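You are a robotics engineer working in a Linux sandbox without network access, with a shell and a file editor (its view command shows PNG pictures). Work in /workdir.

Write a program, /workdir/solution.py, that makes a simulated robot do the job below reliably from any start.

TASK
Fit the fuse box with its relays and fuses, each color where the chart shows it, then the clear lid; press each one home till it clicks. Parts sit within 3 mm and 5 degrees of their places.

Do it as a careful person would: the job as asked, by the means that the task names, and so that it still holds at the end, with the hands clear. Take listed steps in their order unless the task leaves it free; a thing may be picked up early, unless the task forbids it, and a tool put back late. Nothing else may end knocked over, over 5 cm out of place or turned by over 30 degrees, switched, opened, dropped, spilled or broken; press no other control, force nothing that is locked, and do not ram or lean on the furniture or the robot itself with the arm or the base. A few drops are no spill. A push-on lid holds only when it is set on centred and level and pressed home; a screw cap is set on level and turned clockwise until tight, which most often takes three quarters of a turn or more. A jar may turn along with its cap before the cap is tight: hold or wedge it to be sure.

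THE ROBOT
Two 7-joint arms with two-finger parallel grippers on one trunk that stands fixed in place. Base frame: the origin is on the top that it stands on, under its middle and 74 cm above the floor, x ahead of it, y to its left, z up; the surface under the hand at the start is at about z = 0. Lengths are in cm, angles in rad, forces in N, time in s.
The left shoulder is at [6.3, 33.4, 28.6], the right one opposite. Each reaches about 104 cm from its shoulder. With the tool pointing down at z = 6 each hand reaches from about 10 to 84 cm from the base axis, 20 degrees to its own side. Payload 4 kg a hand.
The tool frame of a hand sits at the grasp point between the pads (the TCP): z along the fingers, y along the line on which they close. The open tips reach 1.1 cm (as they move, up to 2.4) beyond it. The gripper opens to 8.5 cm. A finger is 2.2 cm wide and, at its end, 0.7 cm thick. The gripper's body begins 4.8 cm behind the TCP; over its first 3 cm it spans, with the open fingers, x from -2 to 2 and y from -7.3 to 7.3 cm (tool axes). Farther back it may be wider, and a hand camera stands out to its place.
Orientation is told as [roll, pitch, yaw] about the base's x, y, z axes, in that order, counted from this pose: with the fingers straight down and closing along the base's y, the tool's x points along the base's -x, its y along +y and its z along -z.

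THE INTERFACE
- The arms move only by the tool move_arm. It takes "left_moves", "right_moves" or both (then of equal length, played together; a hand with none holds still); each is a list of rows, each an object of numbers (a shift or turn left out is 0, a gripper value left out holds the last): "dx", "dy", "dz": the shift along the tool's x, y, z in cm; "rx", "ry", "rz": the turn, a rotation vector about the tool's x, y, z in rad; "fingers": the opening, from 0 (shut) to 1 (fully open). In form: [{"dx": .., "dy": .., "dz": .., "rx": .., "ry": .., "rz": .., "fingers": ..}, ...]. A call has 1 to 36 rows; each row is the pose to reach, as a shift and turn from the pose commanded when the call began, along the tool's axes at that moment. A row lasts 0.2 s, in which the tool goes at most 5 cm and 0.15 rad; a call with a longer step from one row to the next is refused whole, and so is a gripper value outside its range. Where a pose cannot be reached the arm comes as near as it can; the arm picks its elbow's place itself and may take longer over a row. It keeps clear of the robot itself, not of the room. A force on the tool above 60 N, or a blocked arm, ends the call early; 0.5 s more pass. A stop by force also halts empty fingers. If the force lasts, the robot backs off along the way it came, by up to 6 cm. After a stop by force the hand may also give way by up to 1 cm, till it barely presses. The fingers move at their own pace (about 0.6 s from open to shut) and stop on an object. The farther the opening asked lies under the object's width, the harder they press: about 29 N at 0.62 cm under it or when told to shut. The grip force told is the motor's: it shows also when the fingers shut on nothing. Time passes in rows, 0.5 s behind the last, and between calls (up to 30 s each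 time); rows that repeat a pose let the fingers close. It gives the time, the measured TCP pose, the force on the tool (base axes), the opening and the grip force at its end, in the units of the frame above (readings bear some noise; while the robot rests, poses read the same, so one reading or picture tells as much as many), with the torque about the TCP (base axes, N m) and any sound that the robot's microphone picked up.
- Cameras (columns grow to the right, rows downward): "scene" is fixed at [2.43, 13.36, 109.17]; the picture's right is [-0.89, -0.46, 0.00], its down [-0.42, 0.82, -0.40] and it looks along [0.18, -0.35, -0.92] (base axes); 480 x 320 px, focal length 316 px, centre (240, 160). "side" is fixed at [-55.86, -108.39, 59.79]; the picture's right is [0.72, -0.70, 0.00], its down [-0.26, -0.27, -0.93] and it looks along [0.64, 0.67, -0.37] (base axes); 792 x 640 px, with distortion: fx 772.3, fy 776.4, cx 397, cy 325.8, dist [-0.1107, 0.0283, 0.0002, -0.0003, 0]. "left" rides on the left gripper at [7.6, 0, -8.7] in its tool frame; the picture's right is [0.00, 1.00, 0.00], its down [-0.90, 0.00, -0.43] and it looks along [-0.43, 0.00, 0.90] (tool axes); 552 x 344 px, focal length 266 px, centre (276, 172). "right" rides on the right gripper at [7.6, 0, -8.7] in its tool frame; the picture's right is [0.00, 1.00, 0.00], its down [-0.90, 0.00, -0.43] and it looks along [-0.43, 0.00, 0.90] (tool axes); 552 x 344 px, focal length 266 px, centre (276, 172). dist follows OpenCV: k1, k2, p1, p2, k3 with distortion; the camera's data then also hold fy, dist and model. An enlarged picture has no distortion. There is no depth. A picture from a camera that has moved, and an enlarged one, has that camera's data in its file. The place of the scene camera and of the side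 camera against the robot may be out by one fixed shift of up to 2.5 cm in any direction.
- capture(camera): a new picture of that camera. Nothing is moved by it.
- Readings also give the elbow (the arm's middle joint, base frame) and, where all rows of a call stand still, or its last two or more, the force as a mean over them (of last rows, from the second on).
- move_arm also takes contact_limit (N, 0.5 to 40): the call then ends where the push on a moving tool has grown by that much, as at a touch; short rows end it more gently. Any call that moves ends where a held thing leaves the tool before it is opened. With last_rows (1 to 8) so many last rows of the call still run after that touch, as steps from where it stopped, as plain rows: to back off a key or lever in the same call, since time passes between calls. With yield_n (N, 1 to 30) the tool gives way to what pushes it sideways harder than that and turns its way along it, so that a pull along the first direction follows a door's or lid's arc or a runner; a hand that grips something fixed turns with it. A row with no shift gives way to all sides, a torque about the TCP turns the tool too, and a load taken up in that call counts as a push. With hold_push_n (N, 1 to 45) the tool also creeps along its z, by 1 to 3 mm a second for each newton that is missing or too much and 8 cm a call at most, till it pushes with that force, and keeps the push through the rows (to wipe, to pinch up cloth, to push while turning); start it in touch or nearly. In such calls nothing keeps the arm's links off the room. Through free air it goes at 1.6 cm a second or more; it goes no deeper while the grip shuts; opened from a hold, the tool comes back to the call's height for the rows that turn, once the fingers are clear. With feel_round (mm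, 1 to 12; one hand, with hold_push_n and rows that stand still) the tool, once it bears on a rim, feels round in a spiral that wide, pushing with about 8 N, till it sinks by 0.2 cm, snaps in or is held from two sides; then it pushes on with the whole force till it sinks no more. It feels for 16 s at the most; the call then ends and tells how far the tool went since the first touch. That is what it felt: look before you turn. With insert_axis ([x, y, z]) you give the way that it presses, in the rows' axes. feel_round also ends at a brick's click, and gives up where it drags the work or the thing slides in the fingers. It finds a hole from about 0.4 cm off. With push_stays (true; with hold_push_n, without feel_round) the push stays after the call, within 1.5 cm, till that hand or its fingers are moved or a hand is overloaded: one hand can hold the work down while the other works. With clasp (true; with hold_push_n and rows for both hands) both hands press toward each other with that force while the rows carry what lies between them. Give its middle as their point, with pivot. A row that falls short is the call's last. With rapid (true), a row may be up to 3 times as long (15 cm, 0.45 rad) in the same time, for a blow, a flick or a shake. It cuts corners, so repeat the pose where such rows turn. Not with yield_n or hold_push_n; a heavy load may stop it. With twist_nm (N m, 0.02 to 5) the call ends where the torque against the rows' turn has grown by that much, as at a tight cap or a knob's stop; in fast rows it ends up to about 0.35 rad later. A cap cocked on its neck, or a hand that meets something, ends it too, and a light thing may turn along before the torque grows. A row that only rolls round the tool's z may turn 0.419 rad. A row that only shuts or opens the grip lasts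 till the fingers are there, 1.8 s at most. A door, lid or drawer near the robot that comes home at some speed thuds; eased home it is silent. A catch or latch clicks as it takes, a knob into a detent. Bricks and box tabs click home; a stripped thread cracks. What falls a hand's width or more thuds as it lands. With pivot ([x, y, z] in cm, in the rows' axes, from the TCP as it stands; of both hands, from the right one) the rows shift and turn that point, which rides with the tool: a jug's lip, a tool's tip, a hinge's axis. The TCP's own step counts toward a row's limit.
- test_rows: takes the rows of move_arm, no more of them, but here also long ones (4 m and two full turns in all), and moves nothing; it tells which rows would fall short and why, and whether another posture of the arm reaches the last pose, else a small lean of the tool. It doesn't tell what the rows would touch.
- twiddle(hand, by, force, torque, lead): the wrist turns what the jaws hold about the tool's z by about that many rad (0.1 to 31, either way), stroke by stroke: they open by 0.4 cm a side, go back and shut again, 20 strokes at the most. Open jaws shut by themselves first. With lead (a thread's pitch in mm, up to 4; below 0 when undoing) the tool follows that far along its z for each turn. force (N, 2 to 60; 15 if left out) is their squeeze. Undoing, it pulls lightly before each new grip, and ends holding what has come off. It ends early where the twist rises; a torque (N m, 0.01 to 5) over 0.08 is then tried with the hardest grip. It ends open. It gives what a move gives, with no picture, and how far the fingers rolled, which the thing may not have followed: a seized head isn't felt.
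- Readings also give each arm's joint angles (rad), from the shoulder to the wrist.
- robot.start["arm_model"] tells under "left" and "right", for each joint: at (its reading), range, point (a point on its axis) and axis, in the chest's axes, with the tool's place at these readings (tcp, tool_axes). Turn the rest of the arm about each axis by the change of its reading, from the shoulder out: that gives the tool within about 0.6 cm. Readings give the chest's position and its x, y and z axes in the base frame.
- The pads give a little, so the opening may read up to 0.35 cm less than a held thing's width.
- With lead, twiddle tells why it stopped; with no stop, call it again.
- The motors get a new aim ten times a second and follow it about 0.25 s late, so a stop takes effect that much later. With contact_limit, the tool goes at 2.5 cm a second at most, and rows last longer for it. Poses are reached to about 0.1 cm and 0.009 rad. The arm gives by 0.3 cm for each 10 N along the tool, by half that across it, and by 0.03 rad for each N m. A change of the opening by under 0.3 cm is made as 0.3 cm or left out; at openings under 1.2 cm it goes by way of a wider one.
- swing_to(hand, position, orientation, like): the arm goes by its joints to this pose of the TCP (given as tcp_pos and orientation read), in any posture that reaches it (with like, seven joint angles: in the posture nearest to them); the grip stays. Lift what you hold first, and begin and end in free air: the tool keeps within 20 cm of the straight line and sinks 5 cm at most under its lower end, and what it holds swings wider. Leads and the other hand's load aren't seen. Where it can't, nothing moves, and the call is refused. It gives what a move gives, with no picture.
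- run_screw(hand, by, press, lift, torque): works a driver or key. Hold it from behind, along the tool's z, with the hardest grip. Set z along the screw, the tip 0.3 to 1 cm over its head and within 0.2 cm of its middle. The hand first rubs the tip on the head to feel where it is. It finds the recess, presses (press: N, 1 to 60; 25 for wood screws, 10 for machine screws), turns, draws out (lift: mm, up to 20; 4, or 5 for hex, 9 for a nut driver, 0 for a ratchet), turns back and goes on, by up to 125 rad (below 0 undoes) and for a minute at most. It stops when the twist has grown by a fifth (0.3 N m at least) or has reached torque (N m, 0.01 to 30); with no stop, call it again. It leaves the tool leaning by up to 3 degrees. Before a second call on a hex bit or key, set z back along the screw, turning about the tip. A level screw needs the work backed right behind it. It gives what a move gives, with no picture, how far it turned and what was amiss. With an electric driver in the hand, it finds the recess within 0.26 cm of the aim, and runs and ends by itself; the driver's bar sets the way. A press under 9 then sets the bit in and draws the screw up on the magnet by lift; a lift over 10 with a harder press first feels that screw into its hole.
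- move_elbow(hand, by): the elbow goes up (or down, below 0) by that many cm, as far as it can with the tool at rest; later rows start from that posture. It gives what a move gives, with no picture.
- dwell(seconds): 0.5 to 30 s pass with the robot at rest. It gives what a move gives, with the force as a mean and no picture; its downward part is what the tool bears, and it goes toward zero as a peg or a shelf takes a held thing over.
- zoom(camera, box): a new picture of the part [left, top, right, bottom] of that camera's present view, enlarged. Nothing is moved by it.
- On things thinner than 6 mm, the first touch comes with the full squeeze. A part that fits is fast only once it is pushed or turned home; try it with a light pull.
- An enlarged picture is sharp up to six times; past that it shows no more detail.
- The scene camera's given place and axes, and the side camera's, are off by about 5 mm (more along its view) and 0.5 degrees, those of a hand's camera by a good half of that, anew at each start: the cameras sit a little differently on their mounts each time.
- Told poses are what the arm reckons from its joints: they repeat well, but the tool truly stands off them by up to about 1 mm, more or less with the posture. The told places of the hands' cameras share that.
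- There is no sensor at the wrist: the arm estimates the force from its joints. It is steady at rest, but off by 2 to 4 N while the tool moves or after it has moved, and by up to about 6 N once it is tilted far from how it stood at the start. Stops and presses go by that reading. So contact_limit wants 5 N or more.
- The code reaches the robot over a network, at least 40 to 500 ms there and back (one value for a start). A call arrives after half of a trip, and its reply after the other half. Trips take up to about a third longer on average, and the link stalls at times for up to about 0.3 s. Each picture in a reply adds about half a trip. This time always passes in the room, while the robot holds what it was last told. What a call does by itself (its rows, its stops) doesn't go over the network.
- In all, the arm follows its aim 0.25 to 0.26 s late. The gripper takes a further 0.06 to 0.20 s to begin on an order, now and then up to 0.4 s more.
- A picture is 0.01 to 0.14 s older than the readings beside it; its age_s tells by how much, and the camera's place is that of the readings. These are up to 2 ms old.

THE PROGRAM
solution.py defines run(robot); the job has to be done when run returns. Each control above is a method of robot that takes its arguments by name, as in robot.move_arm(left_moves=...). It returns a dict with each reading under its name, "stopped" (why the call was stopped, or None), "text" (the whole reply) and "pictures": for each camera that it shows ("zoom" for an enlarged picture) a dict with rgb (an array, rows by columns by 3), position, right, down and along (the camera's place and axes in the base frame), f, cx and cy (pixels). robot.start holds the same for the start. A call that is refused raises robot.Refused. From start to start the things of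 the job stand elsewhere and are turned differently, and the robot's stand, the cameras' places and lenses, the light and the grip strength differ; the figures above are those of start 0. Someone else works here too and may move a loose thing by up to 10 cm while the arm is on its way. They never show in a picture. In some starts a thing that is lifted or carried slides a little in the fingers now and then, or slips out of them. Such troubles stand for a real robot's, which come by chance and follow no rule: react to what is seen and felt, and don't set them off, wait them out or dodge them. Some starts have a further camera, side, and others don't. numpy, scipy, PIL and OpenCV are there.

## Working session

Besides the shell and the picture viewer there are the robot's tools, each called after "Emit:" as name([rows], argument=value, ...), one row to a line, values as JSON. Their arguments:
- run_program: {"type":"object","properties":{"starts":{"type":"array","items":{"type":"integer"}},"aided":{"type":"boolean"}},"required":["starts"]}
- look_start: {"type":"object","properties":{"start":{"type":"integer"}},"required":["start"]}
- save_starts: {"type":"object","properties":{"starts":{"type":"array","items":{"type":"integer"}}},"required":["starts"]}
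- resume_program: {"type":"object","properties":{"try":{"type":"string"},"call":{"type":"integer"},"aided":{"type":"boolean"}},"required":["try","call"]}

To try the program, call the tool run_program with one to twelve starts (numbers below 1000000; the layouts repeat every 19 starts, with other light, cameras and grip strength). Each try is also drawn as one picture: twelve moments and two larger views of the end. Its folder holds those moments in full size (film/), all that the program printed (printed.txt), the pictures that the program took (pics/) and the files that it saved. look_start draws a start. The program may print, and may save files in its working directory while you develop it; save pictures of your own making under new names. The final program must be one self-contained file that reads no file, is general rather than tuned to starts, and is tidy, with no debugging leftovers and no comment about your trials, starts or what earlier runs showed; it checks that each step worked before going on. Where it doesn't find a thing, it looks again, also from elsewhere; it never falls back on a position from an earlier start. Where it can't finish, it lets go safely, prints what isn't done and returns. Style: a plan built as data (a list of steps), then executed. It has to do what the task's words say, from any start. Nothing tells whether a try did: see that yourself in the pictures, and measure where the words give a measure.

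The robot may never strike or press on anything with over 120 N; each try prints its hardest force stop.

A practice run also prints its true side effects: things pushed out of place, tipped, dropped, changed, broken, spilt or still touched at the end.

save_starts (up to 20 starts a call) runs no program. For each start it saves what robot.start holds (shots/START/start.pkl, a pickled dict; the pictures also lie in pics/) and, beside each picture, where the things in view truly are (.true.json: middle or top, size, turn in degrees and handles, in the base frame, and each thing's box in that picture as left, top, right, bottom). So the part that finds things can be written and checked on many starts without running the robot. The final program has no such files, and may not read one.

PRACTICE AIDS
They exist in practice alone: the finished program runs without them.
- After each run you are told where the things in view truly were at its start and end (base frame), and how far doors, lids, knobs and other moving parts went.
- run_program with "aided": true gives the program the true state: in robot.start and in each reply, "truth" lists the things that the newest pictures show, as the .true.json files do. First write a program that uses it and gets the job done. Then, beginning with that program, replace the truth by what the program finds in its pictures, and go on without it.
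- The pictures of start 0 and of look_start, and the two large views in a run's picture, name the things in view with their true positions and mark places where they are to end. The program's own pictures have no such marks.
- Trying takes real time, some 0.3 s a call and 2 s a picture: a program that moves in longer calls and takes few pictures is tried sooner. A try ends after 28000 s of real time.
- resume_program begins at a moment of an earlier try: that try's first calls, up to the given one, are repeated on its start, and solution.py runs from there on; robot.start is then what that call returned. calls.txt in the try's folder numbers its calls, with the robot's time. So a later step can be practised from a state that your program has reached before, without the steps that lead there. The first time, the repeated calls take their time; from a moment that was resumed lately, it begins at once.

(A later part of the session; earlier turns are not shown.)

```bash
cd /workdir && cat src/b_arm.py src/d_rig.py
```

```text
# ---------------------------------------------------------------------------- arms and free space

PAD_HALF = 1.1
CAMERA = shift(7.65, 0, -8.67) @ turn("y", -0.4436) @ turn("z", np.pi / 2)


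def finger_reach(opening):
    """How far the finger tips stand out beyond the TCP."""
    return np.interp(opening, (1.7, 3.0, 4.3, 6.5, 8.5), (2.38, 2.33, 2.17, 1.76, 1.07))


def hand_balls(opening):
    """Balls (x, y, z, radius) that cover wrist, cameras and gripper, in the tool frame."""
    tip, side = finger_reach(opening), opening / 2
    balls = [(0, 0, -26, 5.4), (0, 0, -21, 5.0), (0, 0, -16, 4.9), (0, 0, -11.5, 4.7),
             (0, 0, -7.5, 3.2), (8.4, 0, -10, 2.6), (5.5, 0, -11, 1.6), (-4.7, 0, -9.8, 2.8),
             (6, 0, -15.7, 2.8)]
    for sign in (-1, 1):
        balls += [(5.7, 3 * sign, -15.7, 2.8), (0, 4.2 * sign, -7, 2.6),
                  (0, (side / 2 + 3.4) * sign, tip / 2 - 5.4, 2.3),
                  (0, (side + 1.2) * sign, tip - 4.6, 1.6)]
        balls += [(x, (side + 0.37) * sign, tip - back, 0.42)
                  for x in (-0.7, 0.7) for back in (0.42, 1.4, 2.5)]
    return np.array(balls, float)


def finger_hulls(opening):
    """Corner points of the pads and the links behind them, as the hand camera has them in view."""
    tip, side = finger_reach(opening), opening / 2
    pad = corners((1.2, 0.45, 2.0)) + (0, side + 0.4, tip - 1.9)
    link = np.vstack([corners((1.6, 1.3, 1.0)) + (0, side + 1.25, tip - 4.4),
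                      corners((2.1, 2.0, 1.0)) + (0, side / 2 + 3.4, -5.5)])
    return [points * (1, sign, 1) for points in (pad, link) for sign in (-1, 1)]


def spin(axis, angles):
    """Rotation matrices about one axis."""
    skew = np.cross(np.eye(3), axis)
    angles = angles[:, None, None]
    return np.eye(3) + np.sin(angles) * skew + (1 - np.cos(angles)) * (skew @ skew)


class Arm:
    """The kinematics of one arm; every method works on a batch of postures or poses."""

    MARGIN = 0.1

    def __init__(self, model, chest):
        self.home = np.array(model["at"])
        self.low, self.high = np.array(model["range"]).T
        self.points = carry(chest, model["point"])
        self.axes = unit(np.array(model["axis"]) @ chest[:3, :3].T)
        axes = Rotation.from_matrix(np.array(model["tool_axes"]).T).as_matrix()
        self.tool = chest @ pose(axes, model["tcp"])
        tool, points, axes = (part[0] for part in self.forward(np.zeros(7)))
        self.signs = np.sign(axes.sum(1))
        self.straight = tool[:3, :3]
        self.shoulder = np.append(points[0, :2], points[1, 2])
        self.lengths = np.diff([points[1, 2], points[3, 2], points[5, 2], tool[2, 3]])

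    def forward(self, joints):
        """Tool poses, and the points and axes of the joints."""
        moved = np.atleast_2d(joints) - self.home
        frame = np.tile(np.eye(4), (len(moved), 1, 1))
        points, axes = np.empty((2, len(moved), 7, 3))
        for j in range(7):
            rotation = frame[:, :3, :3]
            points[:, j] = rotation @ self.points[j] + frame[:, :3, 3]
            axes[:, j] = rotation @ self.axes[j]
            frame[:, :3, :3] = rotation @ spin(self.axes[j], moved[:, j])
            frame[:, :3, 3] = points[:, j] - frame[:, :3, :3] @ self.points[j]
        return frame @ self.tool, points, axes

    def follow(self, targets, joints, rounds=5):
        """The postures nearest the given ones that reach the targets, and whether they do."""
        joints = np.array(np.atleast_2d(joints))
        for _ in range(rounds):
            tool, points, axes = self.forward(joints)
            slip = targets[..., :3, :3] @ tool[:, :3, :3].transpose(0, 2, 1)
            miss = np.hstack([(targets[..., :3, 3] - tool[:, :3, 3]) / 30,
                              Rotation.from_matrix(slip).as_rotvec()])
            lever = np.cross(axes, tool[:, None, :3, 3] - points) / 30
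            slope = np.concatenate([lever, axes], 2)
            damped = slope.transpose(0, 2, 1) @ slope + 2e-4 * np.eye(6)
            step = (slope @ np.linalg.solve(damped, miss[..., None]))[..., 0]
            joints += step / np.maximum(1, np.abs(step).max(1, keepdims=True) / 0.4)
        inside = ((joints > self.low + self.MARGIN) & (joints < self.high - self.MARGIN)).all(1)
        return joints, inside & (joints[:, 3] > 0.25) & (np.linalg.norm(miss, axis=1) < 2e-3)

    def postures(self, targets, swivels=(0.0, -0.45, 0.45, -0.9, 0.9)):
        """Postures that reach the targets: the target's index, the joints, and how strained."""
        upper, fore, hand = self.lengths
        span = targets[:, :3, 3] - hand * targets[:, :3, 2] - self.shoulder
        length = np.linalg.norm(span, axis=1)
        near = np.flatnonzero((length < upper + fore - 0.5) & (length > 25))
        index, swivel = np.repeat(near, len(swivels)), np.tile(swivels, len(near))
        if not len(index):
            return index, np.empty((0, 7)), swivel
        span, length = span[index], length[index, None]
        side = unit(np.cross(UP, span))
        lifted = (np.cos(swivel)[:, None] * np.cross(unit(span), side)
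                  + np.sin(swivel)[:, None] * side)
        along = (upper ** 2 + length ** 2 - fore ** 2) / (2 * length)
        elbow = along * unit(span) + np.sqrt(upper ** 2 - along ** 2) * lifted
        ahead = np.where((elbow[:, :2] * span[:, :2]).sum(1) < 0, -1, 1)
        angles, rotation = [], np.eye(3)
        for link, sign in ((elbow, ahead), (span - elbow, 1), (targets[index, :3, 2], 1)):
            x, y, z = (unit(link)[:, None] @ rotation)[:, 0].T
            angles += [np.arctan2(sign * y, sign * x), sign * np.arccos(np.clip(z, -1, 1))]
            rotation = rotation @ spin(UP, angles[-2]) @ spin((0, 1, 0), angles[-1])
        rest = rotation.transpose(0, 2, 1) @ targets[index, :3, :3] @ self.straight.T
        angles.append(np.arctan2(rest[:, 1, 0], rest[:, 0, 0]))
        joints = np.stack(angles, 1) * self.signs
        likely = ((joints > self.low) & (joints < self.high)).all(1)
        index, swivel, joints = index[likely], swivel[likely], joints[likely]
        if not len(index):
            return index, joints, swivel
        joints, reached = self.follow(targets[index], joints)
        room = np.minimum(joints - self.low, self.high - joints)
        x, y, _ = self.forward(joints)[1][:, 3].T
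        by_mast = np.maximum(0, 16 - x) * np.clip((26 - y * np.sign(self.shoulder[1])) / 10, 0, 1)
        strain = 2 * swivel ** 2 + 4 * np.maximum(0, 0.45 - room).sum(1) + 0.3 * by_mast
        return index[reached], joints[reached], strain[reached]

    def rods(self, joints):
        """Column, upper arm, forearm, hand and camera as (start, end, radius)."""
        tool, points, _ = (part[0] for part in self.forward(joints))
        return [(self.shoulder * (1, 1, 0), self.shoulder, 5.2), (points[1], points[3], 6.5),
                (points[3], points[5], 6.0), (points[5], carry(tool, (0, 0, -4)), 7.0),
                (carry(tool, (5, 0, -16)), carry(tool, (7, 0, -10)), 5.0)]

    def balls(self, joints, tool_balls):
        """Centres and radii of balls that cover the links (the first nine) and the hand."""
        tool, points, _ = self.forward(joints)
        share = np.array([0.3, 0.55, 0.8, 1.0, 0.2, 0.4, 0.6, 0.8, 1.0])[:, None]
        start, end = points[:, [1] * 4 + [3] * 5], points[:, [3] * 4 + [5] * 5]
        hand = tool_balls[:, :3] @ tool[:, :3, :3].transpose(0, 2, 1) + tool[:, None, :3, 3]
        radii = np.append([7, 7, 7.5, 8.5, 7, 6.5, 6.5, 6.5, 7], tool_balls[:, 3])
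        return np.concatenate([start + share * (end - start), hand], 1), radii


def block_distance(points, block):
    frame, half = block
    beyond = np.abs((points - frame[:3, 3]) @ frame[:3, :3]) - half
    return np.linalg.norm(np.maximum(beyond, 0), axis=-1) + np.minimum(beyond.max(-1), 0)


def rod_distance(points, start, end, radius):
    line = end - start
    share = np.clip(((points - start) * line).sum(-1) / (line * line).sum(-1), 0, 1)
    return np.linalg.norm(points - start - share[..., None] * line, axis=-1) - radius


# What stands fixed on the robot's own footing: the camera mast and the arms' sockets.
MAST_RODS = [(np.array([0, 0, -1.0]), np.array([0, 0, 2.0]), 5.2),
             (np.array([0, 0, 2.0]), np.array([0, 0, 7.0]), 4.0),
             (np.array([0, 0, 11.0]), np.array([-22, 0, 91.0]), 2.6)]
MAST_BLOCKS = [(shift(-2.2, 0, 10), (9.6, 2.8, 1.4)), (shift(-8.4, 0, 10.5), (3.4, 3.4, 2.0))]


class Space:
    """The free space of one arm with its opening and load, while all else stands still."""

    def __init__(self, arm, rods, blocks, low_blocks, tool_balls):
        self.arm, self.rods, self.blocks, self.low_blocks = arm, rods, blocks, low_blocks
        self.tool_balls = tool_balls

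    def gaps(self, centres, radii, links=0):
        """How far balls are from all else; the first few are the links, which pass over low blocks."""
        gap = centres[..., 2] - radii + np.where(radii < 1, 0.4, -0.2)
        for rod in self.rods:
            gap = np.minimum(gap, rod_distance(centres, *rod) - radii)
        for first, blocks in ((0, self.blocks), (links, self.low_blocks)):
            for frame, half in blocks:
                extent = np.abs(frame[:3, :3]) @ half + 4
                near = (np.abs(centres - frame[:3, 3]) < extent + radii[:, None]).all(-1)
                near[:, :first] = False
                distance = block_distance(centres[near], (frame, half)) - radii[near.nonzero()[1]]
                gap[near] = np.minimum(gap[near], distance)
        return gap

    def room_for_hand(self, tools):
        centres = self.tool_balls[:, :3] @ tools[:, :3, :3].transpose(0, 2, 1) + tools[:, None, :3, 3]
        return self.gaps(centres, self.tool_balls[:, 3]).min(1)

    def clearance(self, joints):
        """The least distance between the arm and anything else, up to 4 cm, for each posture."""
        centres, radii = self.arm.balls(joints, self.tool_balls)
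        gap = self.gaps(centres, radii, 8)
        shoulder = self.arm.shoulder
        column = rod_distance(centres[:, 8:], shoulder * (1, 1, 0), shoulder, 5.4)
        upper = rod_distance(centres[:, 8:], shoulder, centres[:, 3:4], 5.6)
        gap[:, 8:] = np.minimum(gap[:, 8:], np.minimum(column, upper) - radii[8:])
        return np.minimum(gap.min(1), 4)

    def stroke(self, joints, path):
        """Follow straight lines through the poses of path (batch, stop): joints, least clearance."""
        worst = self.clearance(joints)
        for target in path.transpose(1, 0, 2, 3):
            joints, reached = self.arm.follow(target, joints, 4)
            worst = np.minimum(worst, np.where(reached, self.clearance(joints), -np.inf))
        return joints, worst

    def route(self, start, goal, familiar, rng):
        """Postures between which the joints can move straight from start to goal, or None.

        It tries the way above the ends first, then familiar postures, then random ones.
        """
        ends = np.array([start, goal])
        slack = np.maximum(0, 2.0 - self.clearance(ends)) + 0.05

        def free(i, j):
            count = int(np.abs(nodes[i] - nodes[j]) @ (40, 40, 30, 30, 18, 18, 7)) + 3
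            line = np.linspace(nodes[i], nodes[j], count)
            away = np.abs(line[:, None] - ends).max(2)
            needed = 2.0 - (slack * np.clip(1.5 - 3 * away, 0, 1)).max(1)
            return (self.clearance(line) >= needed).all()

        nodes, tools = ends, self.arm.forward(ends)[0]
        for rise in (5, 12, 22, 32):
            raised, reached = self.arm.follow(shift(z=rise) @ tools, ends, 8)
            nodes = np.vstack([nodes, raised[reached]])
        known = {}
        for count in (0, 20, 70):
            mix = rng.random((count, 1))
            extra = start + mix * (goal - start) + rng.normal(0, 0.4, (count, 7))
            extra[:, 1] -= 0.25
            extra = np.clip(extra, self.arm.low + 0.15, self.arm.high - 0.15)
            if count:
                nodes, familiar = np.vstack([nodes, familiar, extra[self.clearance(extra) > 2.5]]), np.empty((0, 7))
            queue, done = [(0.0, 0.0, [0])], set()
            while queue:
                _, cost, way = heapq.heappop(queue)
                last, edge = way[-1], tuple(way[-2:])
                if last in done:
                    continue
                if len(way) > 1:
                    if edge not in known:
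                        known[edge] = free(*edge)
                    if not known[edge]:
                        continue
                if last == 1:
                    return nodes[way[1:]]
                done.add(last)
                for n in set(range(len(nodes))) - done:
                    further = cost + 0.3 + np.linalg.norm(nodes[n] - nodes[last])
                    guess = further + np.linalg.norm(nodes[n] - goal)
                    heapq.heappush(queue, (guess, further, way + [n]))
        return None
# ---------------------------------------------------------------------------- the robot's controls

FULL_OPENING = 8.5


class Rig:
    """The robot's controls in terms of poses, with its last readings and its cameras' fixes."""

    def __init__(self, robot):
        self.robot, self.readings = robot, robot.start
        chest = pose(np.array(robot.start["chest axes"]).T, robot.start["chest position"])
        self.arms = {hand: Arm(robot.start["arm_model"][hand], chest) for hand in HANDS}
        self.aim = {hand: self.tool(hand) for hand in HANDS}
        self.fix = {camera: np.eye(4) for camera in (*HANDS, "scene")}
        self.bench = {}
        self.clicked = False

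    def tool(self, hand):
        rotation = Rotation.from_euler("xyz", self.readings[hand + "_orientation"]).as_matrix()
        return pose(rotation, self.readings[hand + "_tcp_pos"]) @ DOWN

    def joints(self, hand):
        return np.array(self.readings[hand + "_joint angles"])

    def opening(self, hand):
        return self.readings[hand + "_width"]

    def call(self, control, **arguments):
        try:
            reply = getattr(self.robot, control)(**arguments)
        except self.robot.Refused as refusal:
            raise Trouble(f"{control} was refused: {refusal}") from None
        if "left_tcp_pos" in reply:
            self.readings = reply
        self.clicked |= any(sound in str(reply.get("heard")) for sound in ("click", "snap"))
        return reply

    def shoot(self, camera, point=None, radius=None, wide=None):
        """A picture: the whole view, or enlarged to a radius round a point of the wide picture."""
        if point is None:
            shot = self.call("capture", camera=camera)["pictures"][camera]
        else:
            size = np.array(wide.shape[::-1], float)
            half = size / 2 * np.clip(2 * radius * wide.scale(point) / size[1], 1 / 6, 1)
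            middle = np.clip(wide.project(point), half, size - half)
            box = [float(v) for v in np.append(middle - half, middle + half)]
            shot = self.call("zoom", camera=camera, box=box)["pictures"]["zoom"]
        picture = Picture(shot, self.fix[camera], self.bench.get(camera))
        self.bench[camera] = picture.bench
        return picture

    def swing(self, hand, joints):
        """Go straight by the joints, in pieces that keep the tool near a straight line and are not refused."""
        line = np.linspace(self.joints(hand), joints, 13)
        tools = self.arms[hand].forward(line)[0]
        path, reply = tools[:, :3, 3], None
        stray = np.linalg.norm(path - np.linspace(path[0], path[-1], len(path)), axis=1).max()
        if stray < 12 and path[:, 2].min() > min(path[0, 2], path[-1, 2]) - 3:
            orientation = Rotation.from_matrix((tools[-1] @ DOWN)[:3, :3]).as_euler("xyz")
            with suppress(Trouble):
                reply = self.call("swing_to", hand=hand, position=path[-1].tolist(),
                                  orientation=orientation.tolist(), like=line[-1].tolist())
        if reply:
            self.aim[hand] = tools[-1]
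            self.check(hand, reply)
        elif np.abs(line[-1] - line[0]).max() < 0.3:
            self.glide(hand, tools[4::4])
        else:
            self.swing(hand, line[6])
            self.swing(hand, joints)

    def glide(self, hand, path, step=2.0, opening=None, **feel):
        """Go along straight lines through the poses of path; tells whether a touch ended it."""
        rows, start, last = [], self.aim[hand], np.zeros(6)
        for target in path:
            move = difference(start, target)
            count = max(np.linalg.norm(move[:3] - last[:3]) / step, np.linalg.norm(move[3:] - last[3:]) / 0.1)
            rows += list(np.linspace(last, move, int(count) + 2)[1:])
            last = move
        if len(rows) > 36:
            return self.glide(hand, path, step * 1.2, opening, **feel)
        rows = [dict(zip(("dx", "dy", "dz", "rx", "ry", "rz"), map(float, row))) for row in rows]
        if opening is not None:
            rows = [dict(row, fingers=float(np.clip(opening / FULL_OPENING, 0, 1))) for row in rows]
        reply = self.call("move_arm", **{hand + "_moves": rows}, **feel)
        self.aim[hand] = path[-1]
        if feel and "force on the tool changed" in (reply["stopped"] or ""):
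            self.aim[hand] = self.tool(hand)
            return True
        self.check(hand, reply)
        return False

    def lower(self, hand, tool, step, force, slack=0.25):
        """Go toward a pose below till something is touched; gives how far above it the tool then is.

        A touch more than slack above the pose counts only if it comes again at that height.
        """
        for _ in range(4):
            before = self.tool(hand)[2, 3]
            self.glide(hand, [tool], step, contact_limit=force)
            height = self.tool(hand)[2, 3]
            if height < tool[2, 3] + slack or height > before - 0.12:
                break
        return height - tool[2, 3]

    def push(self, hand, force, **feel):
        """Push along the fingers with a force, from where the tool touches."""
        self.call("move_arm", **{hand + "_moves": [{"dz": 0.0}] * (2 if feel else 8)}, hold_push_n=force, **feel)
        self.aim[hand] = self.tool(hand)

    def check(self, hand, reply):
        miss = difference(self.aim[hand], self.tool(hand))
        if reply["stopped"] or np.linalg.norm(miss[:3]) > 0.5 or np.linalg.norm(miss[3:]) > 0.03:
            self.aim[hand] = self.tool(hand)
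            raise Trouble(f"the {hand} hand did not get there: {reply['stopped'] or 'it fell short'}")

    def grip(self, hand, opening):
        """Move the fingers alone; gives the opening at which they stand."""
        self.call("move_arm", **{hand + "_moves": [{"fingers": float(np.clip(opening / FULL_OPENING, 0, 1))}] * 2})
        return self.opening(hand)
```

```bash
cd /workdir && cat src/c_see.py src/c_tparts.py
```

```text
# ---------------------------------------------------------------------------- pictures

# Tints are (log red/green, log blue/green) against the bench, which is each picture's gray card.
WOOD = np.array([0.11, -0.22])
HUES = {"red": -4, "pink": 23, "blue": 146, "green": -145, "yellow": -83, "orange": -54}


class Picture:
    """One picture, with its camera's corrected pose and its colours against the bench."""

    def __init__(self, shot, fix, bench=None):
        self.rgb = np.ascontiguousarray(shot["rgb"], np.uint8)
        axes = np.array([shot["right"], shot["down"], shot["along"]]).T
        self.told = pose(Rotation.from_matrix(axes).as_matrix(), shot["position"])
        self.frame = self.told @ fix
        self.focal, self.centre = shot["f"], np.array([shot["cx"], shot["cy"]]) - 0.5
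        self.shape = self.rgb.shape[:2]
        self.hidden = np.zeros(self.shape, bool)
        logs = np.log(cv2.GaussianBlur(self.rgb.astype(np.float32), (0, 0), 0.8) + 1)
        tint = np.dstack([logs[..., 0] - logs[..., 1], logs[..., 2] - logs[..., 1]])
        self.bench = bench or (WOOD, np.log(130))
        before_robot = self.cover(spread(35, 30, 5) + (40, 0, 0))
        usable = (logs[..., 1] > 4.1) & (before_robot | (before_robot.mean() < 0.12))
        for width in (0.16, 0.09, 0.06):
            woody = usable & (np.linalg.norm(tint - self.bench[0], axis=2) < width)
            if woody.mean() > 0.03:
                self.bench = np.median(tint[woody], 0), np.median(logs[..., 1][woody])
        self.tint, self.light = tint - self.bench[0], logs[..., 1] - self.bench[1]
        self.off_wood = np.linalg.norm(self.tint, axis=2)
        self.vivid = np.linalg.norm(self.tint + WOOD, axis=2)
        self.hue = np.degrees(np.arctan2(self.tint[..., 1] + WOOD[1], self.tint[..., 0] + WOOD[0]))
        self.wood = (self.off_wood < 0.11) & (self.light > -1.0)
        self.plain = (self.tint @ unit(-WOOD) > 0.11) & (self.vivid < 0.25)

    def hued(self, low, high):
        """The vivid pixels with a hue between two angles (degrees)."""
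        return (self.vivid > 0.42) & ((self.hue - low) % 360 < high - low)

    def project(self, points):
        """Pixels of points; those behind the camera land far outside."""
        local = (np.asarray(points, float) - self.frame[:3, 3]) @ self.frame[:3, :3]
        return self.centre + self.focal * local[..., :2] / np.maximum(local[..., 2:], 1e-3)

    def scale(self, point):
        """Pixels for each cm at a point."""
        return self.focal / max((point - self.frame[:3, 3]) @ self.frame[:3, 2], 1e-3)

    def onto(self, pixels, height, frame=None):
        """Where the sight lines of pixels meet a level plane."""
        frame = self.frame if frame is None else frame
        flat = (np.asarray(pixels, float) - self.centre) / self.focal
        sight = flat @ frame[:3, :2].T + frame[:3, 2]
        return frame[:3, 3] + sight * (height - frame[2, 3]) / np.minimum(sight[..., 2:], -1e-3)

    def sample(self, image, points):
        """The values of an image at points; zero outside the picture."""
        column, row = np.moveaxis(np.rint(np.clip(self.project(points), -9, 9999)).astype(int), -1, 0)
        inside = (column >= 0) & (column < self.shape[1]) & (row >= 0) & (row < self.shape[0])
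        return image[row * inside, column * inside] * inside

    def flatten(self, image, plane, half, scale):
        """An image as seen square on to a plane, with the plane's y along the rows."""
        x, y = np.meshgrid(*(np.arange(-round(h * scale), round(h * scale) + 1) / scale for h in half))
        pixels = self.project(carry(plane, np.dstack([x, y, 0 * x]))).astype(np.float32)
        return cv2.remap(image, pixels[..., 0], pixels[..., 1], cv2.INTER_LINEAR)

    def cover(self, points):
        """The pixels that the convex hull of points covers."""
        mask = np.zeros(self.shape, np.uint8)
        ahead = (points - self.frame[:3, 3]) @ self.frame[:3, 2] > 0.5
        if ahead.sum() > 2:
            pixels = np.clip(self.project(points[ahead]), -9999, 9999)
            cv2.fillConvexPoly(mask, cv2.convexHull(np.rint(pixels).astype(np.int32)), 1)
        return mask > 0

    def cover_blocks(self, blocks, margin=0.0):
        mask = np.zeros(self.shape, bool)
        for frame, half in blocks:
            mask |= self.cover(carry(frame, corners(np.add(half, margin))))
        return mask

    def cover_rods(self, rods):
        mask = np.zeros(self.shape, np.uint8)
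        for start, end, radius in rods:
            for point in np.linspace(start, end, int(np.linalg.norm(end - start) / radius * 2) + 2):
                size = radius * self.scale(point)
                if size < self.focal:
                    pixel = np.clip(self.project(point), -9999, 9999)
                    cv2.circle(mask, tuple(int(v) for v in pixel), int(size), 1, -1)
        return mask > 0


def spread(half_x, half_y, step, z=0.0):
    """Points over a rectangle."""
    x, y = np.meshgrid(*(np.linspace(-h, h, round(2 * h / step) + 1) for h in (half_x, half_y)))
    return np.column_stack([x.ravel(), y.ravel(), np.full(x.size, z)])


def rim(half_x, half_y, step, z=0.0):
    """Points round a rectangle."""
    points = spread(half_x, half_y, step, z)
    return points[(np.abs(points[:, :2]) > np.array([half_x, half_y]) - 1e-6).any(1)]


def search(picture, model, middle, reach, swing):
    """Slide a model, a list of (points, mask they should lie on), over the bench near a pose.

    Gives the best pose and its score: 1 if all fits, 0 if nothing is seen.
    """
    votes = [np.where(picture.hidden, 0, np.where(mask, 1.0, -1.0)) for _, mask in model]
    best, step, yaw_step = (*middle[:2, 3], heading(middle)), min(1.6, reach / 3), min(0.1, swing / 2)
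    while True:
        blur = np.clip(0.35 * step * picture.scale(np.array([*best[:2], 0])), 0.7, 6)
        maps = [cv2.GaussianBlur(image, (0, 0), blur) for image in votes]
        places = spread(reach, reach, step) + (*best[:2], 0)
        yaws = best[2] + np.linspace(-swing, swing, round(2 * swing / yaw_step) + 1)
        scores = np.array([np.mean([picture.sample(image, places[:, None] + carry(turn("z", yaw), points)).mean(1)
                                    for (points, _), image in zip(model, maps)], 0) for yaw in yaws])
        i, j = np.unravel_index(scores.argmax(), scores.shape)
        best = (*places[j, :2], yaws[i])
        if step < 0.2:
            return planar(*best), scores[i, j]
        reach, swing, step, yaw_step = 2 * step, 2 * yaw_step, step / 2, yaw_step / 2


def find_box(picture, middle, reach):
    """The box as a dark slab on wood; which long side is its front stays open."""
    dark = (picture.light < -0.4) & (picture.vivid < 0.2)
    plain = picture.vivid < 0.15
    model = [(rim(BOX_HALF[0] - 0.8, BOX_HALF[1] - 0.6, 2.5, DECK), dark),
             (spread(7, 4.5, 3.5, DECK), plain | dark),
             (rim(BOX_HALF[0] + 1, BOX_HALF[1] + 1, 2.5, DECK), ~dark),
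             (rim(BOX_HALF[0] + 4.5, BOX_HALF[1] + 4.5, 4, DECK), picture.wood)]
    return search(picture, model, middle, reach, np.pi / 2)


def chart_field(socket):
    """Points in a socket's coloured field on the chart, in the chart's frame."""
    half = (2.5, 1.75) if socket.kind is RELAY else (1.95, 1.45)
    return carry(CHART_FACE @ shift(socket.x * CHART_SCALE, CHART_ROWS[socket.y]), rim(*half, 0.9))


def find_chart(picture, middle, reach, swing):
    """The chart as vivid fields on a dark panel within a pale margin."""
    dark = (picture.light < -0.4) & (picture.vivid < 0.35)
    pale = (picture.light > -0.35) & (picture.vivid < 0.33)
    fields = np.vstack([chart_field(s)[::4] for s in SOCKETS if s.kind is FUSE])
    gaps = [(x, y, 0) for x in (-17.8, -16.5, -9.75, -3.25, 3.25, 9.75, 16.5, 17.8) for y in (-6.3, 0.7)]
    gaps += [(x, y, 0) for x in (-17.8, -8.6, 0, 8.6, 17.8) for y in (8, 10.5)]
    margin = np.vstack([rim(20, 11.9, 4) + (0, 0.1, 0), spread(18, 0, 4) + (0, -14, 0)])
    model = [(fields, picture.vivid > 0.35), (carry(CHART_FACE, gaps), dark),
             (carry(CHART_FACE, margin), pale)]
    return search(picture, model, middle, reach, swing)


def hue_name(hue):
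    return min(HUES, key=lambda name: abs(wrap(np.radians(hue - HUES[name]))))


def read_chart(picture, chart):
    """The colour that the chart shows for each socket; None where a field is not in view."""
    def median(image, points):
        return np.median(picture.sample(image, carry(chart, points)))

    margin = carry(CHART_FACE, rim(20, 14, 1))
    margin = margin[picture.sample(~picture.hidden & (picture.vivid < 0.33), carry(chart, margin))]
    colours = []
    for socket in SOCKETS:
        field = chart_field(socket)
        field = field[picture.sample(~picture.hidden, carry(chart, field))]
        if len(field) < 8 or len(margin) < 20:
            colours.append(None)
            continue
        tint = [median(picture.tint[..., i], field) - median(picture.tint[..., i], margin) for i in (0, 1)]
        light = median(picture.light, field) - median(picture.light, margin)
        if np.hypot(*tint) > 0.25:
            colour = hue_name(np.degrees(np.arctan2(tint[1], tint[0])))
        else:
            colour = "white" if light > -0.22 else "gray" if light > -0.85 else None
        colours.append(colour if KIND_OF.get(colour) is socket.kind else None)
    return colours


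# The white print on the deck: a word under each socket and a frame round each relay's.
MARKS = np.array([(s.x - 0.02, s.y - LABEL_DROP[s.kind]) for s in SOCKETS]
                 + [(s.x, s.y) for s in SOCKETS if s.kind is RELAY])


def find_marks(picture, box, slack):
    """The marks seen within slack of their places: index in MARKS -> (pixel, width)."""
    scale, half, deck = 50, np.array(BOX_HALF), box @ shift(z=DECK)
    flat = picture.flatten(picture.rgb.min(2).astype(np.float32), deck, half, scale)
    hidden = picture.flatten(np.float32(~picture.hidden), deck, half, scale) < 1
    ground = cv2.morphologyEx(flat, cv2.MORPH_OPEN, np.ones((55, 25)))
    ink = flat - ground
    white = (ink > 0.5 * cv2.dilate(ink, np.ones((21, 31)))) & (ink > 0.45 * ground + 12)
    joined = cv2.morphologyEx(np.uint8(white & ~hidden), cv2.MORPH_CLOSE, np.ones((1, 17)))
    marks = {}
    for left, top, width, height, _ in cv2.connectedComponentsWithStats(joined)[2][1:]:
        size = np.array([width, height]) / scale
        middle = (np.array([left, top]) - 0.5) / scale + size / 2 - half
        index = int(np.linalg.norm(MARKS - middle, axis=1).argmin())
        if index < len(SOCKETS):
            fits = abs(size[1] - LABEL_HEIGHT - 0.04) < 0.09 + slack / 6 and 1.4 < size[0] < 3.15
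        else:
            fits = (np.abs(size - OUTLINE - 0.15) < 0.12 + slack / 6).all()
        if fits and np.linalg.norm(MARKS[index] - middle) < slack:
            marks[index] = picture.project(carry(deck, (*middle, 0))), size[0]
    return marks


def fit_box(views, box, fix, box_doubt, camera_doubt):
    """The box's pose and the camera's fix that best explain (picture, marks) views.

    The doubts tell how far each may be off now.  Gives both, and the miss of each mark.
    """
    doubt = np.array([box_doubt] * 2 + [box_doubt / 15] + [camera_doubt] * 3 + [min(camera_doubt / 100, 0.005)] * 3)

    def unpack(values):
        return box @ planar(*(values * doubt)[:3]), fix @ nudge((values * doubt)[3:])

    def misses(values):
        new_box, new_fix = unpack(values)
        return np.vstack([picture.onto([pixel for pixel, _ in marks.values()], DECK, picture.told @ new_fix)[:, :2]
                          - carry(new_box, np.pad(MARKS[list(marks)], ((0, 0), (0, 1))))[:, :2]
                          for picture, marks in views if marks])

    values = np.zeros(9)
    for loss in ("linear", "soft_l1", "cauchy"):
        values = least_squares(lambda v: np.append(misses(v) / 0.04, v / 2), values, loss=loss).x
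    return (*unpack(values), np.linalg.norm(misses(values), axis=1))
# ---------------------------------------------------------------------------- parts in pictures

ON_WIDE_SIDE = turn("x", np.pi / 2)
ON_NARROW_SIDE = turn("x", np.pi / 2) @ turn("z", np.pi / 2)
ON_HEAD = turn("x", np.pi)
PINS = np.array([(x, y, -RELAY.half[2] - RELAY.pins / 2) for x in (-0.85, 0.85) for y in (-0.65, 0.65)])
PIN_HALF = (0.32, 0.04, RELAY.pins / 2)
ROUNDING = 0.02
HUE_RANGES = {"red": (-25, 50), "blue": (110, 175), "green": (-175, -120), "yellow": (-100, -73), "orange": (-59, -30)}
BRASS = (-82, -59)


def resting(kind, attitude):
    """The pose of a thing that rests at the origin in an attitude."""
    extent = np.abs(attitude[2, :3]) @ kind.half
    return shift(z=extent + kind.pins * (attitude[2, 2] > 0.9)) @ attitude


def grow(mask, pixels):
    """A mask widened, or narrowed if pixels is below zero."""
    size = 2 * max(1, int(round(abs(pixels)))) + 1
    change = cv2.dilate if pixels > 0 else cv2.erode
    return change(np.uint8(mask), cv2.getStructuringElement(cv2.MORPH_ELLIPSE, (size, size))) > 0


def family(colour):
    """Red and pink, and gray and white, are found alike and told apart afterwards."""
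    return {"pink": "red", "white": "gray"}.get(colour, colour)


def colour_mask(picture, colour):
    """The pixels that look like a thing of a colour's family."""
    colour = family(colour)
    if colour in HUE_RANGES:
        return picture.hued(*HUE_RANGES[colour]) & ~picture.hidden
    return picture.plain & ((picture.light < -0.6) == (colour == "black")) & ~picture.hidden


def shade(picture, colour, face, around):
    """Which of two like colours the pixels of an upward face have."""
    if family(colour) == "red":
        return "pink" if np.percentile(picture.hue[face], 60) > 11 else "red"
    if family(colour) == "gray":
        ground = picture.light[around & picture.wood & ~picture.hidden]
        light = np.percentile(picture.light[face], 60) - (np.percentile(ground, 75) if len(ground) else 0)
        return "white" if light > 0.12 else "gray"
    return colour


def face_colour(picture, colour, frame):
    """The colour of a resting thing's upward face; None if it is not of the colour's family."""
    half = np.array(KIND_OF[colour].half)
    tops = carry(frame, corners(half))
    face = picture.cover(tops[tops[:, 2] > frame[2, 3]])
    scale, whole = picture.scale(frame[:3, 3]), picture.cover(tops)
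    face = grow(face, -0.15 * scale) & ~picture.hidden
    own = face & colour_mask(picture, colour)
    if own.sum() <= 0.4 * face.sum():
        return None
    return shade(picture, colour, own, grow(whole, 1.2 * scale) & ~whole)


def sightings(picture, covered, deck):
    """The blobs with the colour and size of a part or the lid's handle: (colour, place, direction).

    covered marks the pixels to pass over, deck those that show the box's deck.
    """
    found, cut = [], grow(np.pad(picture.hidden | covered, 1, constant_values=True), 2)[1:-1, 1:-1]
    for colour in (*HUE_RANGES, "gray", "black"):
        mask = grow(grow(colour_mask(picture, colour) & ~covered, -1), 1)
        depth = cv2.distanceTransform(np.uint8(mask), cv2.DIST_L2, 5)
        count, labels, stats, middles = cv2.connectedComponentsWithStats(np.uint8(mask))
        kind = KIND_OF[colour]
        least, thinnest, thickest = {FUSE: (1.2, 0.35, 1.6), RELAY: (3.5, 0.8, 2.3), LID: (4.5, 0.45, 1.2)}[kind]
        for i in range(1, count):
            on_deck = deck[int(middles[i, 1]), int(middles[i, 0])]
            height = DECK * on_deck + (kind.pins + 1.4 if kind is LID else 1.2 * kind.half[1])
            place = picture.onto(middles[i], height)
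            scale = picture.scale(place)
            if not least < stats[i, cv2.CC_STAT_AREA] / scale ** 2 < 22 or np.linalg.norm(place) > 115:
                continue
            blob = labels == i
            thickness = depth[blob].max() / scale
            if not thinnest < thickness < thickest or (on_deck and scale < 5):
                continue
            blob &= grow(depth > 0.6 * thickness * scale, 0.8 * thickness * scale)
            around = grow(blob, 1.4 * scale) & ~grow(blob, 0.8 * scale)
            points = picture.onto(np.argwhere(blob)[:, ::-1], height)
            sizes, axes = np.linalg.eigh(np.cov(points[:, :2].T))
            length, woody = np.sqrt(12 * sizes[1]), (picture.off_wood[around] < 0.16).mean()
            if kind is LID:
                fits = 5.4 < length < 7.8 and not cut[blob].any() and woody > 0.7
            else:
                fits = length < 5.5 and mask[around].mean() < 0.25 and (on_deck or woody > 0.3)
            if fits:
                found.append((shade(picture, colour, blob, around), points.mean(0), np.arctan2(axes[1, 1], axes[0, 1])))
    return found


class Edges:
    """The edges in a picture, to which the edges of a block are fitted."""

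    MIDDLES = np.array([p for p in itertools.product((-1, 0, 1), repeat=3) if np.count_nonzero(p) == 2])
    ENDS = MIDDLES[:, None] + np.array([[-1], [1]]) * (MIDDLES == 0)[:, None]

    def __init__(self, picture, point):
        self.picture, self.scale = picture, picture.scale(point)
        values = np.dstack([picture.light, 2 * picture.tint]).astype(np.float32)
        values = cv2.GaussianBlur(values, (0, 0), 0.015 * self.scale)
        slopes = (np.gradient(values, axis=1) + 1j * np.gradient(values, axis=0)) * self.scale
        doubled = (slopes ** 2).sum(2)
        size = int(0.06 * self.scale) * 2 + 3
        doubled /= cv2.dilate(np.abs(doubled), np.ones((size, size))) + 0.6 ** 2
        doubled[grow(picture.hidden, 0.05 * self.scale)] = 0
        self.sharp, self.blurred = np.dstack([doubled.real, doubled.imag]).astype(np.float32), {}

    def score(self, frames, half, blur):
        """For each pose of a block, the share of its visible edges that lie on the picture's."""
        if blur not in self.blurred:
            self.blurred[blur] = cv2.GaussianBlur(self.sharp, (0, 0), blur * self.scale) * np.hypot(1, blur / 0.03)
        rotations, positions = frames[:, :3, :3], frames[:, None, :3, 3]
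        eye = (self.picture.frame[:3, 3] - positions) @ rotations
        visible = (eye * self.MIDDLES > half).any(2)
        ends = (self.ENDS * np.subtract(half, ROUNDING)).reshape(-1, 3) @ rotations.transpose(0, 2, 1) + positions
        ends = self.picture.project(ends).reshape(-1, 2, 2).astype(np.float32)
        line = ends[:, 1] - ends[:, 0]
        pixels = ends[:, :1] + np.linspace(0.1, 0.9, 10, dtype=np.float32)[:, None] * line[:, None]
        seen = cv2.remap(self.blurred[blur], pixels.reshape(len(frames), -1, 2), None, cv2.INTER_LINEAR)
        seen = seen.reshape(-1, 10, 2).mean(1) @ (1, 1j)
        line = line @ (1, 1j)
        along = -(seen * np.exp(-2j * np.angle(line))).real.reshape(visible.shape)
        lengths = np.abs(line).reshape(visible.shape) * visible
        return (along * lengths).sum(1) / lengths.sum(1)

    def best(self, frames, half, blur):
        scores = self.score(frames, half, blur)
        return frames[scores.argmax()], scores.max()

    def refine(self, frame, half, axes):
        """Shift a block across the third of some axes and turn it about that one till it fits best."""
        for step in (0.12, 0.06, 0.03, 0.012):
            moves = np.linalg.inv(axes) @ pose(position=frame[:3, 3])
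            centre = axes @ pose(position=moves[:3, 3])
            steps = np.arange(-3, 4) * step
            frames = centre @ planar_grid(steps, steps / max(half)) @ np.linalg.inv(centre) @ frame
            frame, score = self.best(frames, half, max(step / 2, 0.02))
        return frame, score


def planar_grid(offsets, yaws):
    """Poses for all offsets along x and y with all yaws."""
    x, y, yaw = (values.ravel() for values in np.meshgrid(offsets, offsets, yaws))
    frames = np.tile(np.eye(4), (len(x), 1, 1))
    frames[:, :3, :3], frames[:, 0, 3], frames[:, 1, 3] = spin(UP, yaw), x, y
    return frames


def blob_middle(picture, colour, point, reach):
    """The middle pixel of the blob of a colour that is nearest a point, if one is within reach."""
    scale = picture.scale(point)
    mask = grow(colour_mask(picture, colour), -0.15 * scale)
    _, _, stats, middles = cv2.connectedComponentsWithStats(np.uint8(mask))
    middles = middles[1:][stats[1:, cv2.CC_STAT_AREA] > 0.6 * scale ** 2]
    gaps = np.linalg.norm(middles - picture.project(point), axis=1) / scale
    return middles[gaps.argmin()] if (gaps < reach).any() else None


def pin_evidence(picture, frame):
    """How well a relay's pins explain the brass round it, from 0 to 1."""
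    body = picture.cover_blocks([(frame, RELAY.half)], 0.08)
    pins = picture.cover_blocks([(frame @ shift(*pin), PIN_HALF) for pin in PINS], 0.03)
    near = picture.cover_blocks([(frame, RELAY.half)], RELAY.pins + 0.2) & ~picture.hidden
    brass = picture.hued(*BRASS) & near
    scale = picture.scale(frame[:3, 3])
    brass = grow(grow(brass, -0.06 * scale), 0.06 * scale)
    wrong = (brass & ~pins & ~body).sum() + (pins & ~body & near & ~brass).sum()
    return 1 - wrong / (wrong + (brass & pins).sum() + 0.4 * scale ** 2)


def printed(picture, frame, end):
    """Whether one end (1 or -1) of a fuse bears its number; None if that end is not in view."""
    face = frame @ shift(z=end * FUSE.half[2])
    facing = end * unit(picture.frame[:3, 3] - face[:3, 3]) @ face[:3, 2]
    points = carry(face, spread(0.55, 0.38, 0.03))
    if facing < 0.3 or not picture.sample(~picture.hidden, points).all():
        return None
    brightness = picture.sample(cv2.GaussianBlur(np.log(picture.rgb.sum(2) + 9.0), (0, 0), 0.8), points)
    slopes = np.column_stack([points - points.mean(0), np.ones(len(points))])
    return bool((brightness - slopes @ np.linalg.lstsq(slopes, brightness, rcond=1e-6)[0]).std() > 0.07)


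def measure(picture, colour, point, ground):
    """The pose of a thing that rests near a point, how well it fits, and whether its top end is certain."""
    kind, middle = KIND_OF[colour], blob_middle(picture, colour, point, 2.5)
    if middle is None:
        return None, 0.0, False
    edges = Edges(picture, point)
    grid = planar_grid(np.linspace(-0.8, 0.8, 9), np.linspace(0, np.pi, 32 if kind is LID else 24, endpoint=False))
    attitudes = [(np.eye(4), 0.0), (ON_WIDE_SIDE, 0.0), (ON_NARROW_SIDE, 0.03), (ON_HEAD, 0.03)]
    choices = []
    for attitude, doubt in attitudes[:{LID: 1, FUSE: 3, RELAY: 4}[kind]]:
        rest = shift(z=ground) @ resting(kind, attitude)
        frames = shift(*picture.onto(middle, rest[2, 3] + 0.4)[:2]) @ grid @ rest
        scores = edges.score(frames, kind.half, 0.12)
        for _ in range(3):
            start = frames[scores.argmax()]
            scores[np.abs(frames[:, :2] - start[:2]).max((1, 2)) < 0.45] = -1
            frame, fit = edges.refine(start, kind.half, np.eye(4))
            for twin in (frame, pose(turn("z", np.pi)[:3, :3] @ frame[:3, :3], frame[:3, 3])):
                pins = 0.4 * pin_evidence(picture, twin) if kind is RELAY else 0
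                choices.append((fit - doubt + pins, fit, twin))
    best, fit, frame = max(choices, key=lambda choice: choice[0])
    if kind is FUSE:
        top, bottom = printed(picture, frame, 1), printed(picture, frame, -1)
        if top is False or bottom:
            frame = frame @ turn("y", np.pi)
        return frame, fit, top is not None or bottom is not None
    rivals = [score for score, _, other in choices if other[:3, 2] @ frame[:3, 2] < 0.8]
    return frame, fit, max(rivals, default=-1) < best - 0.08
```

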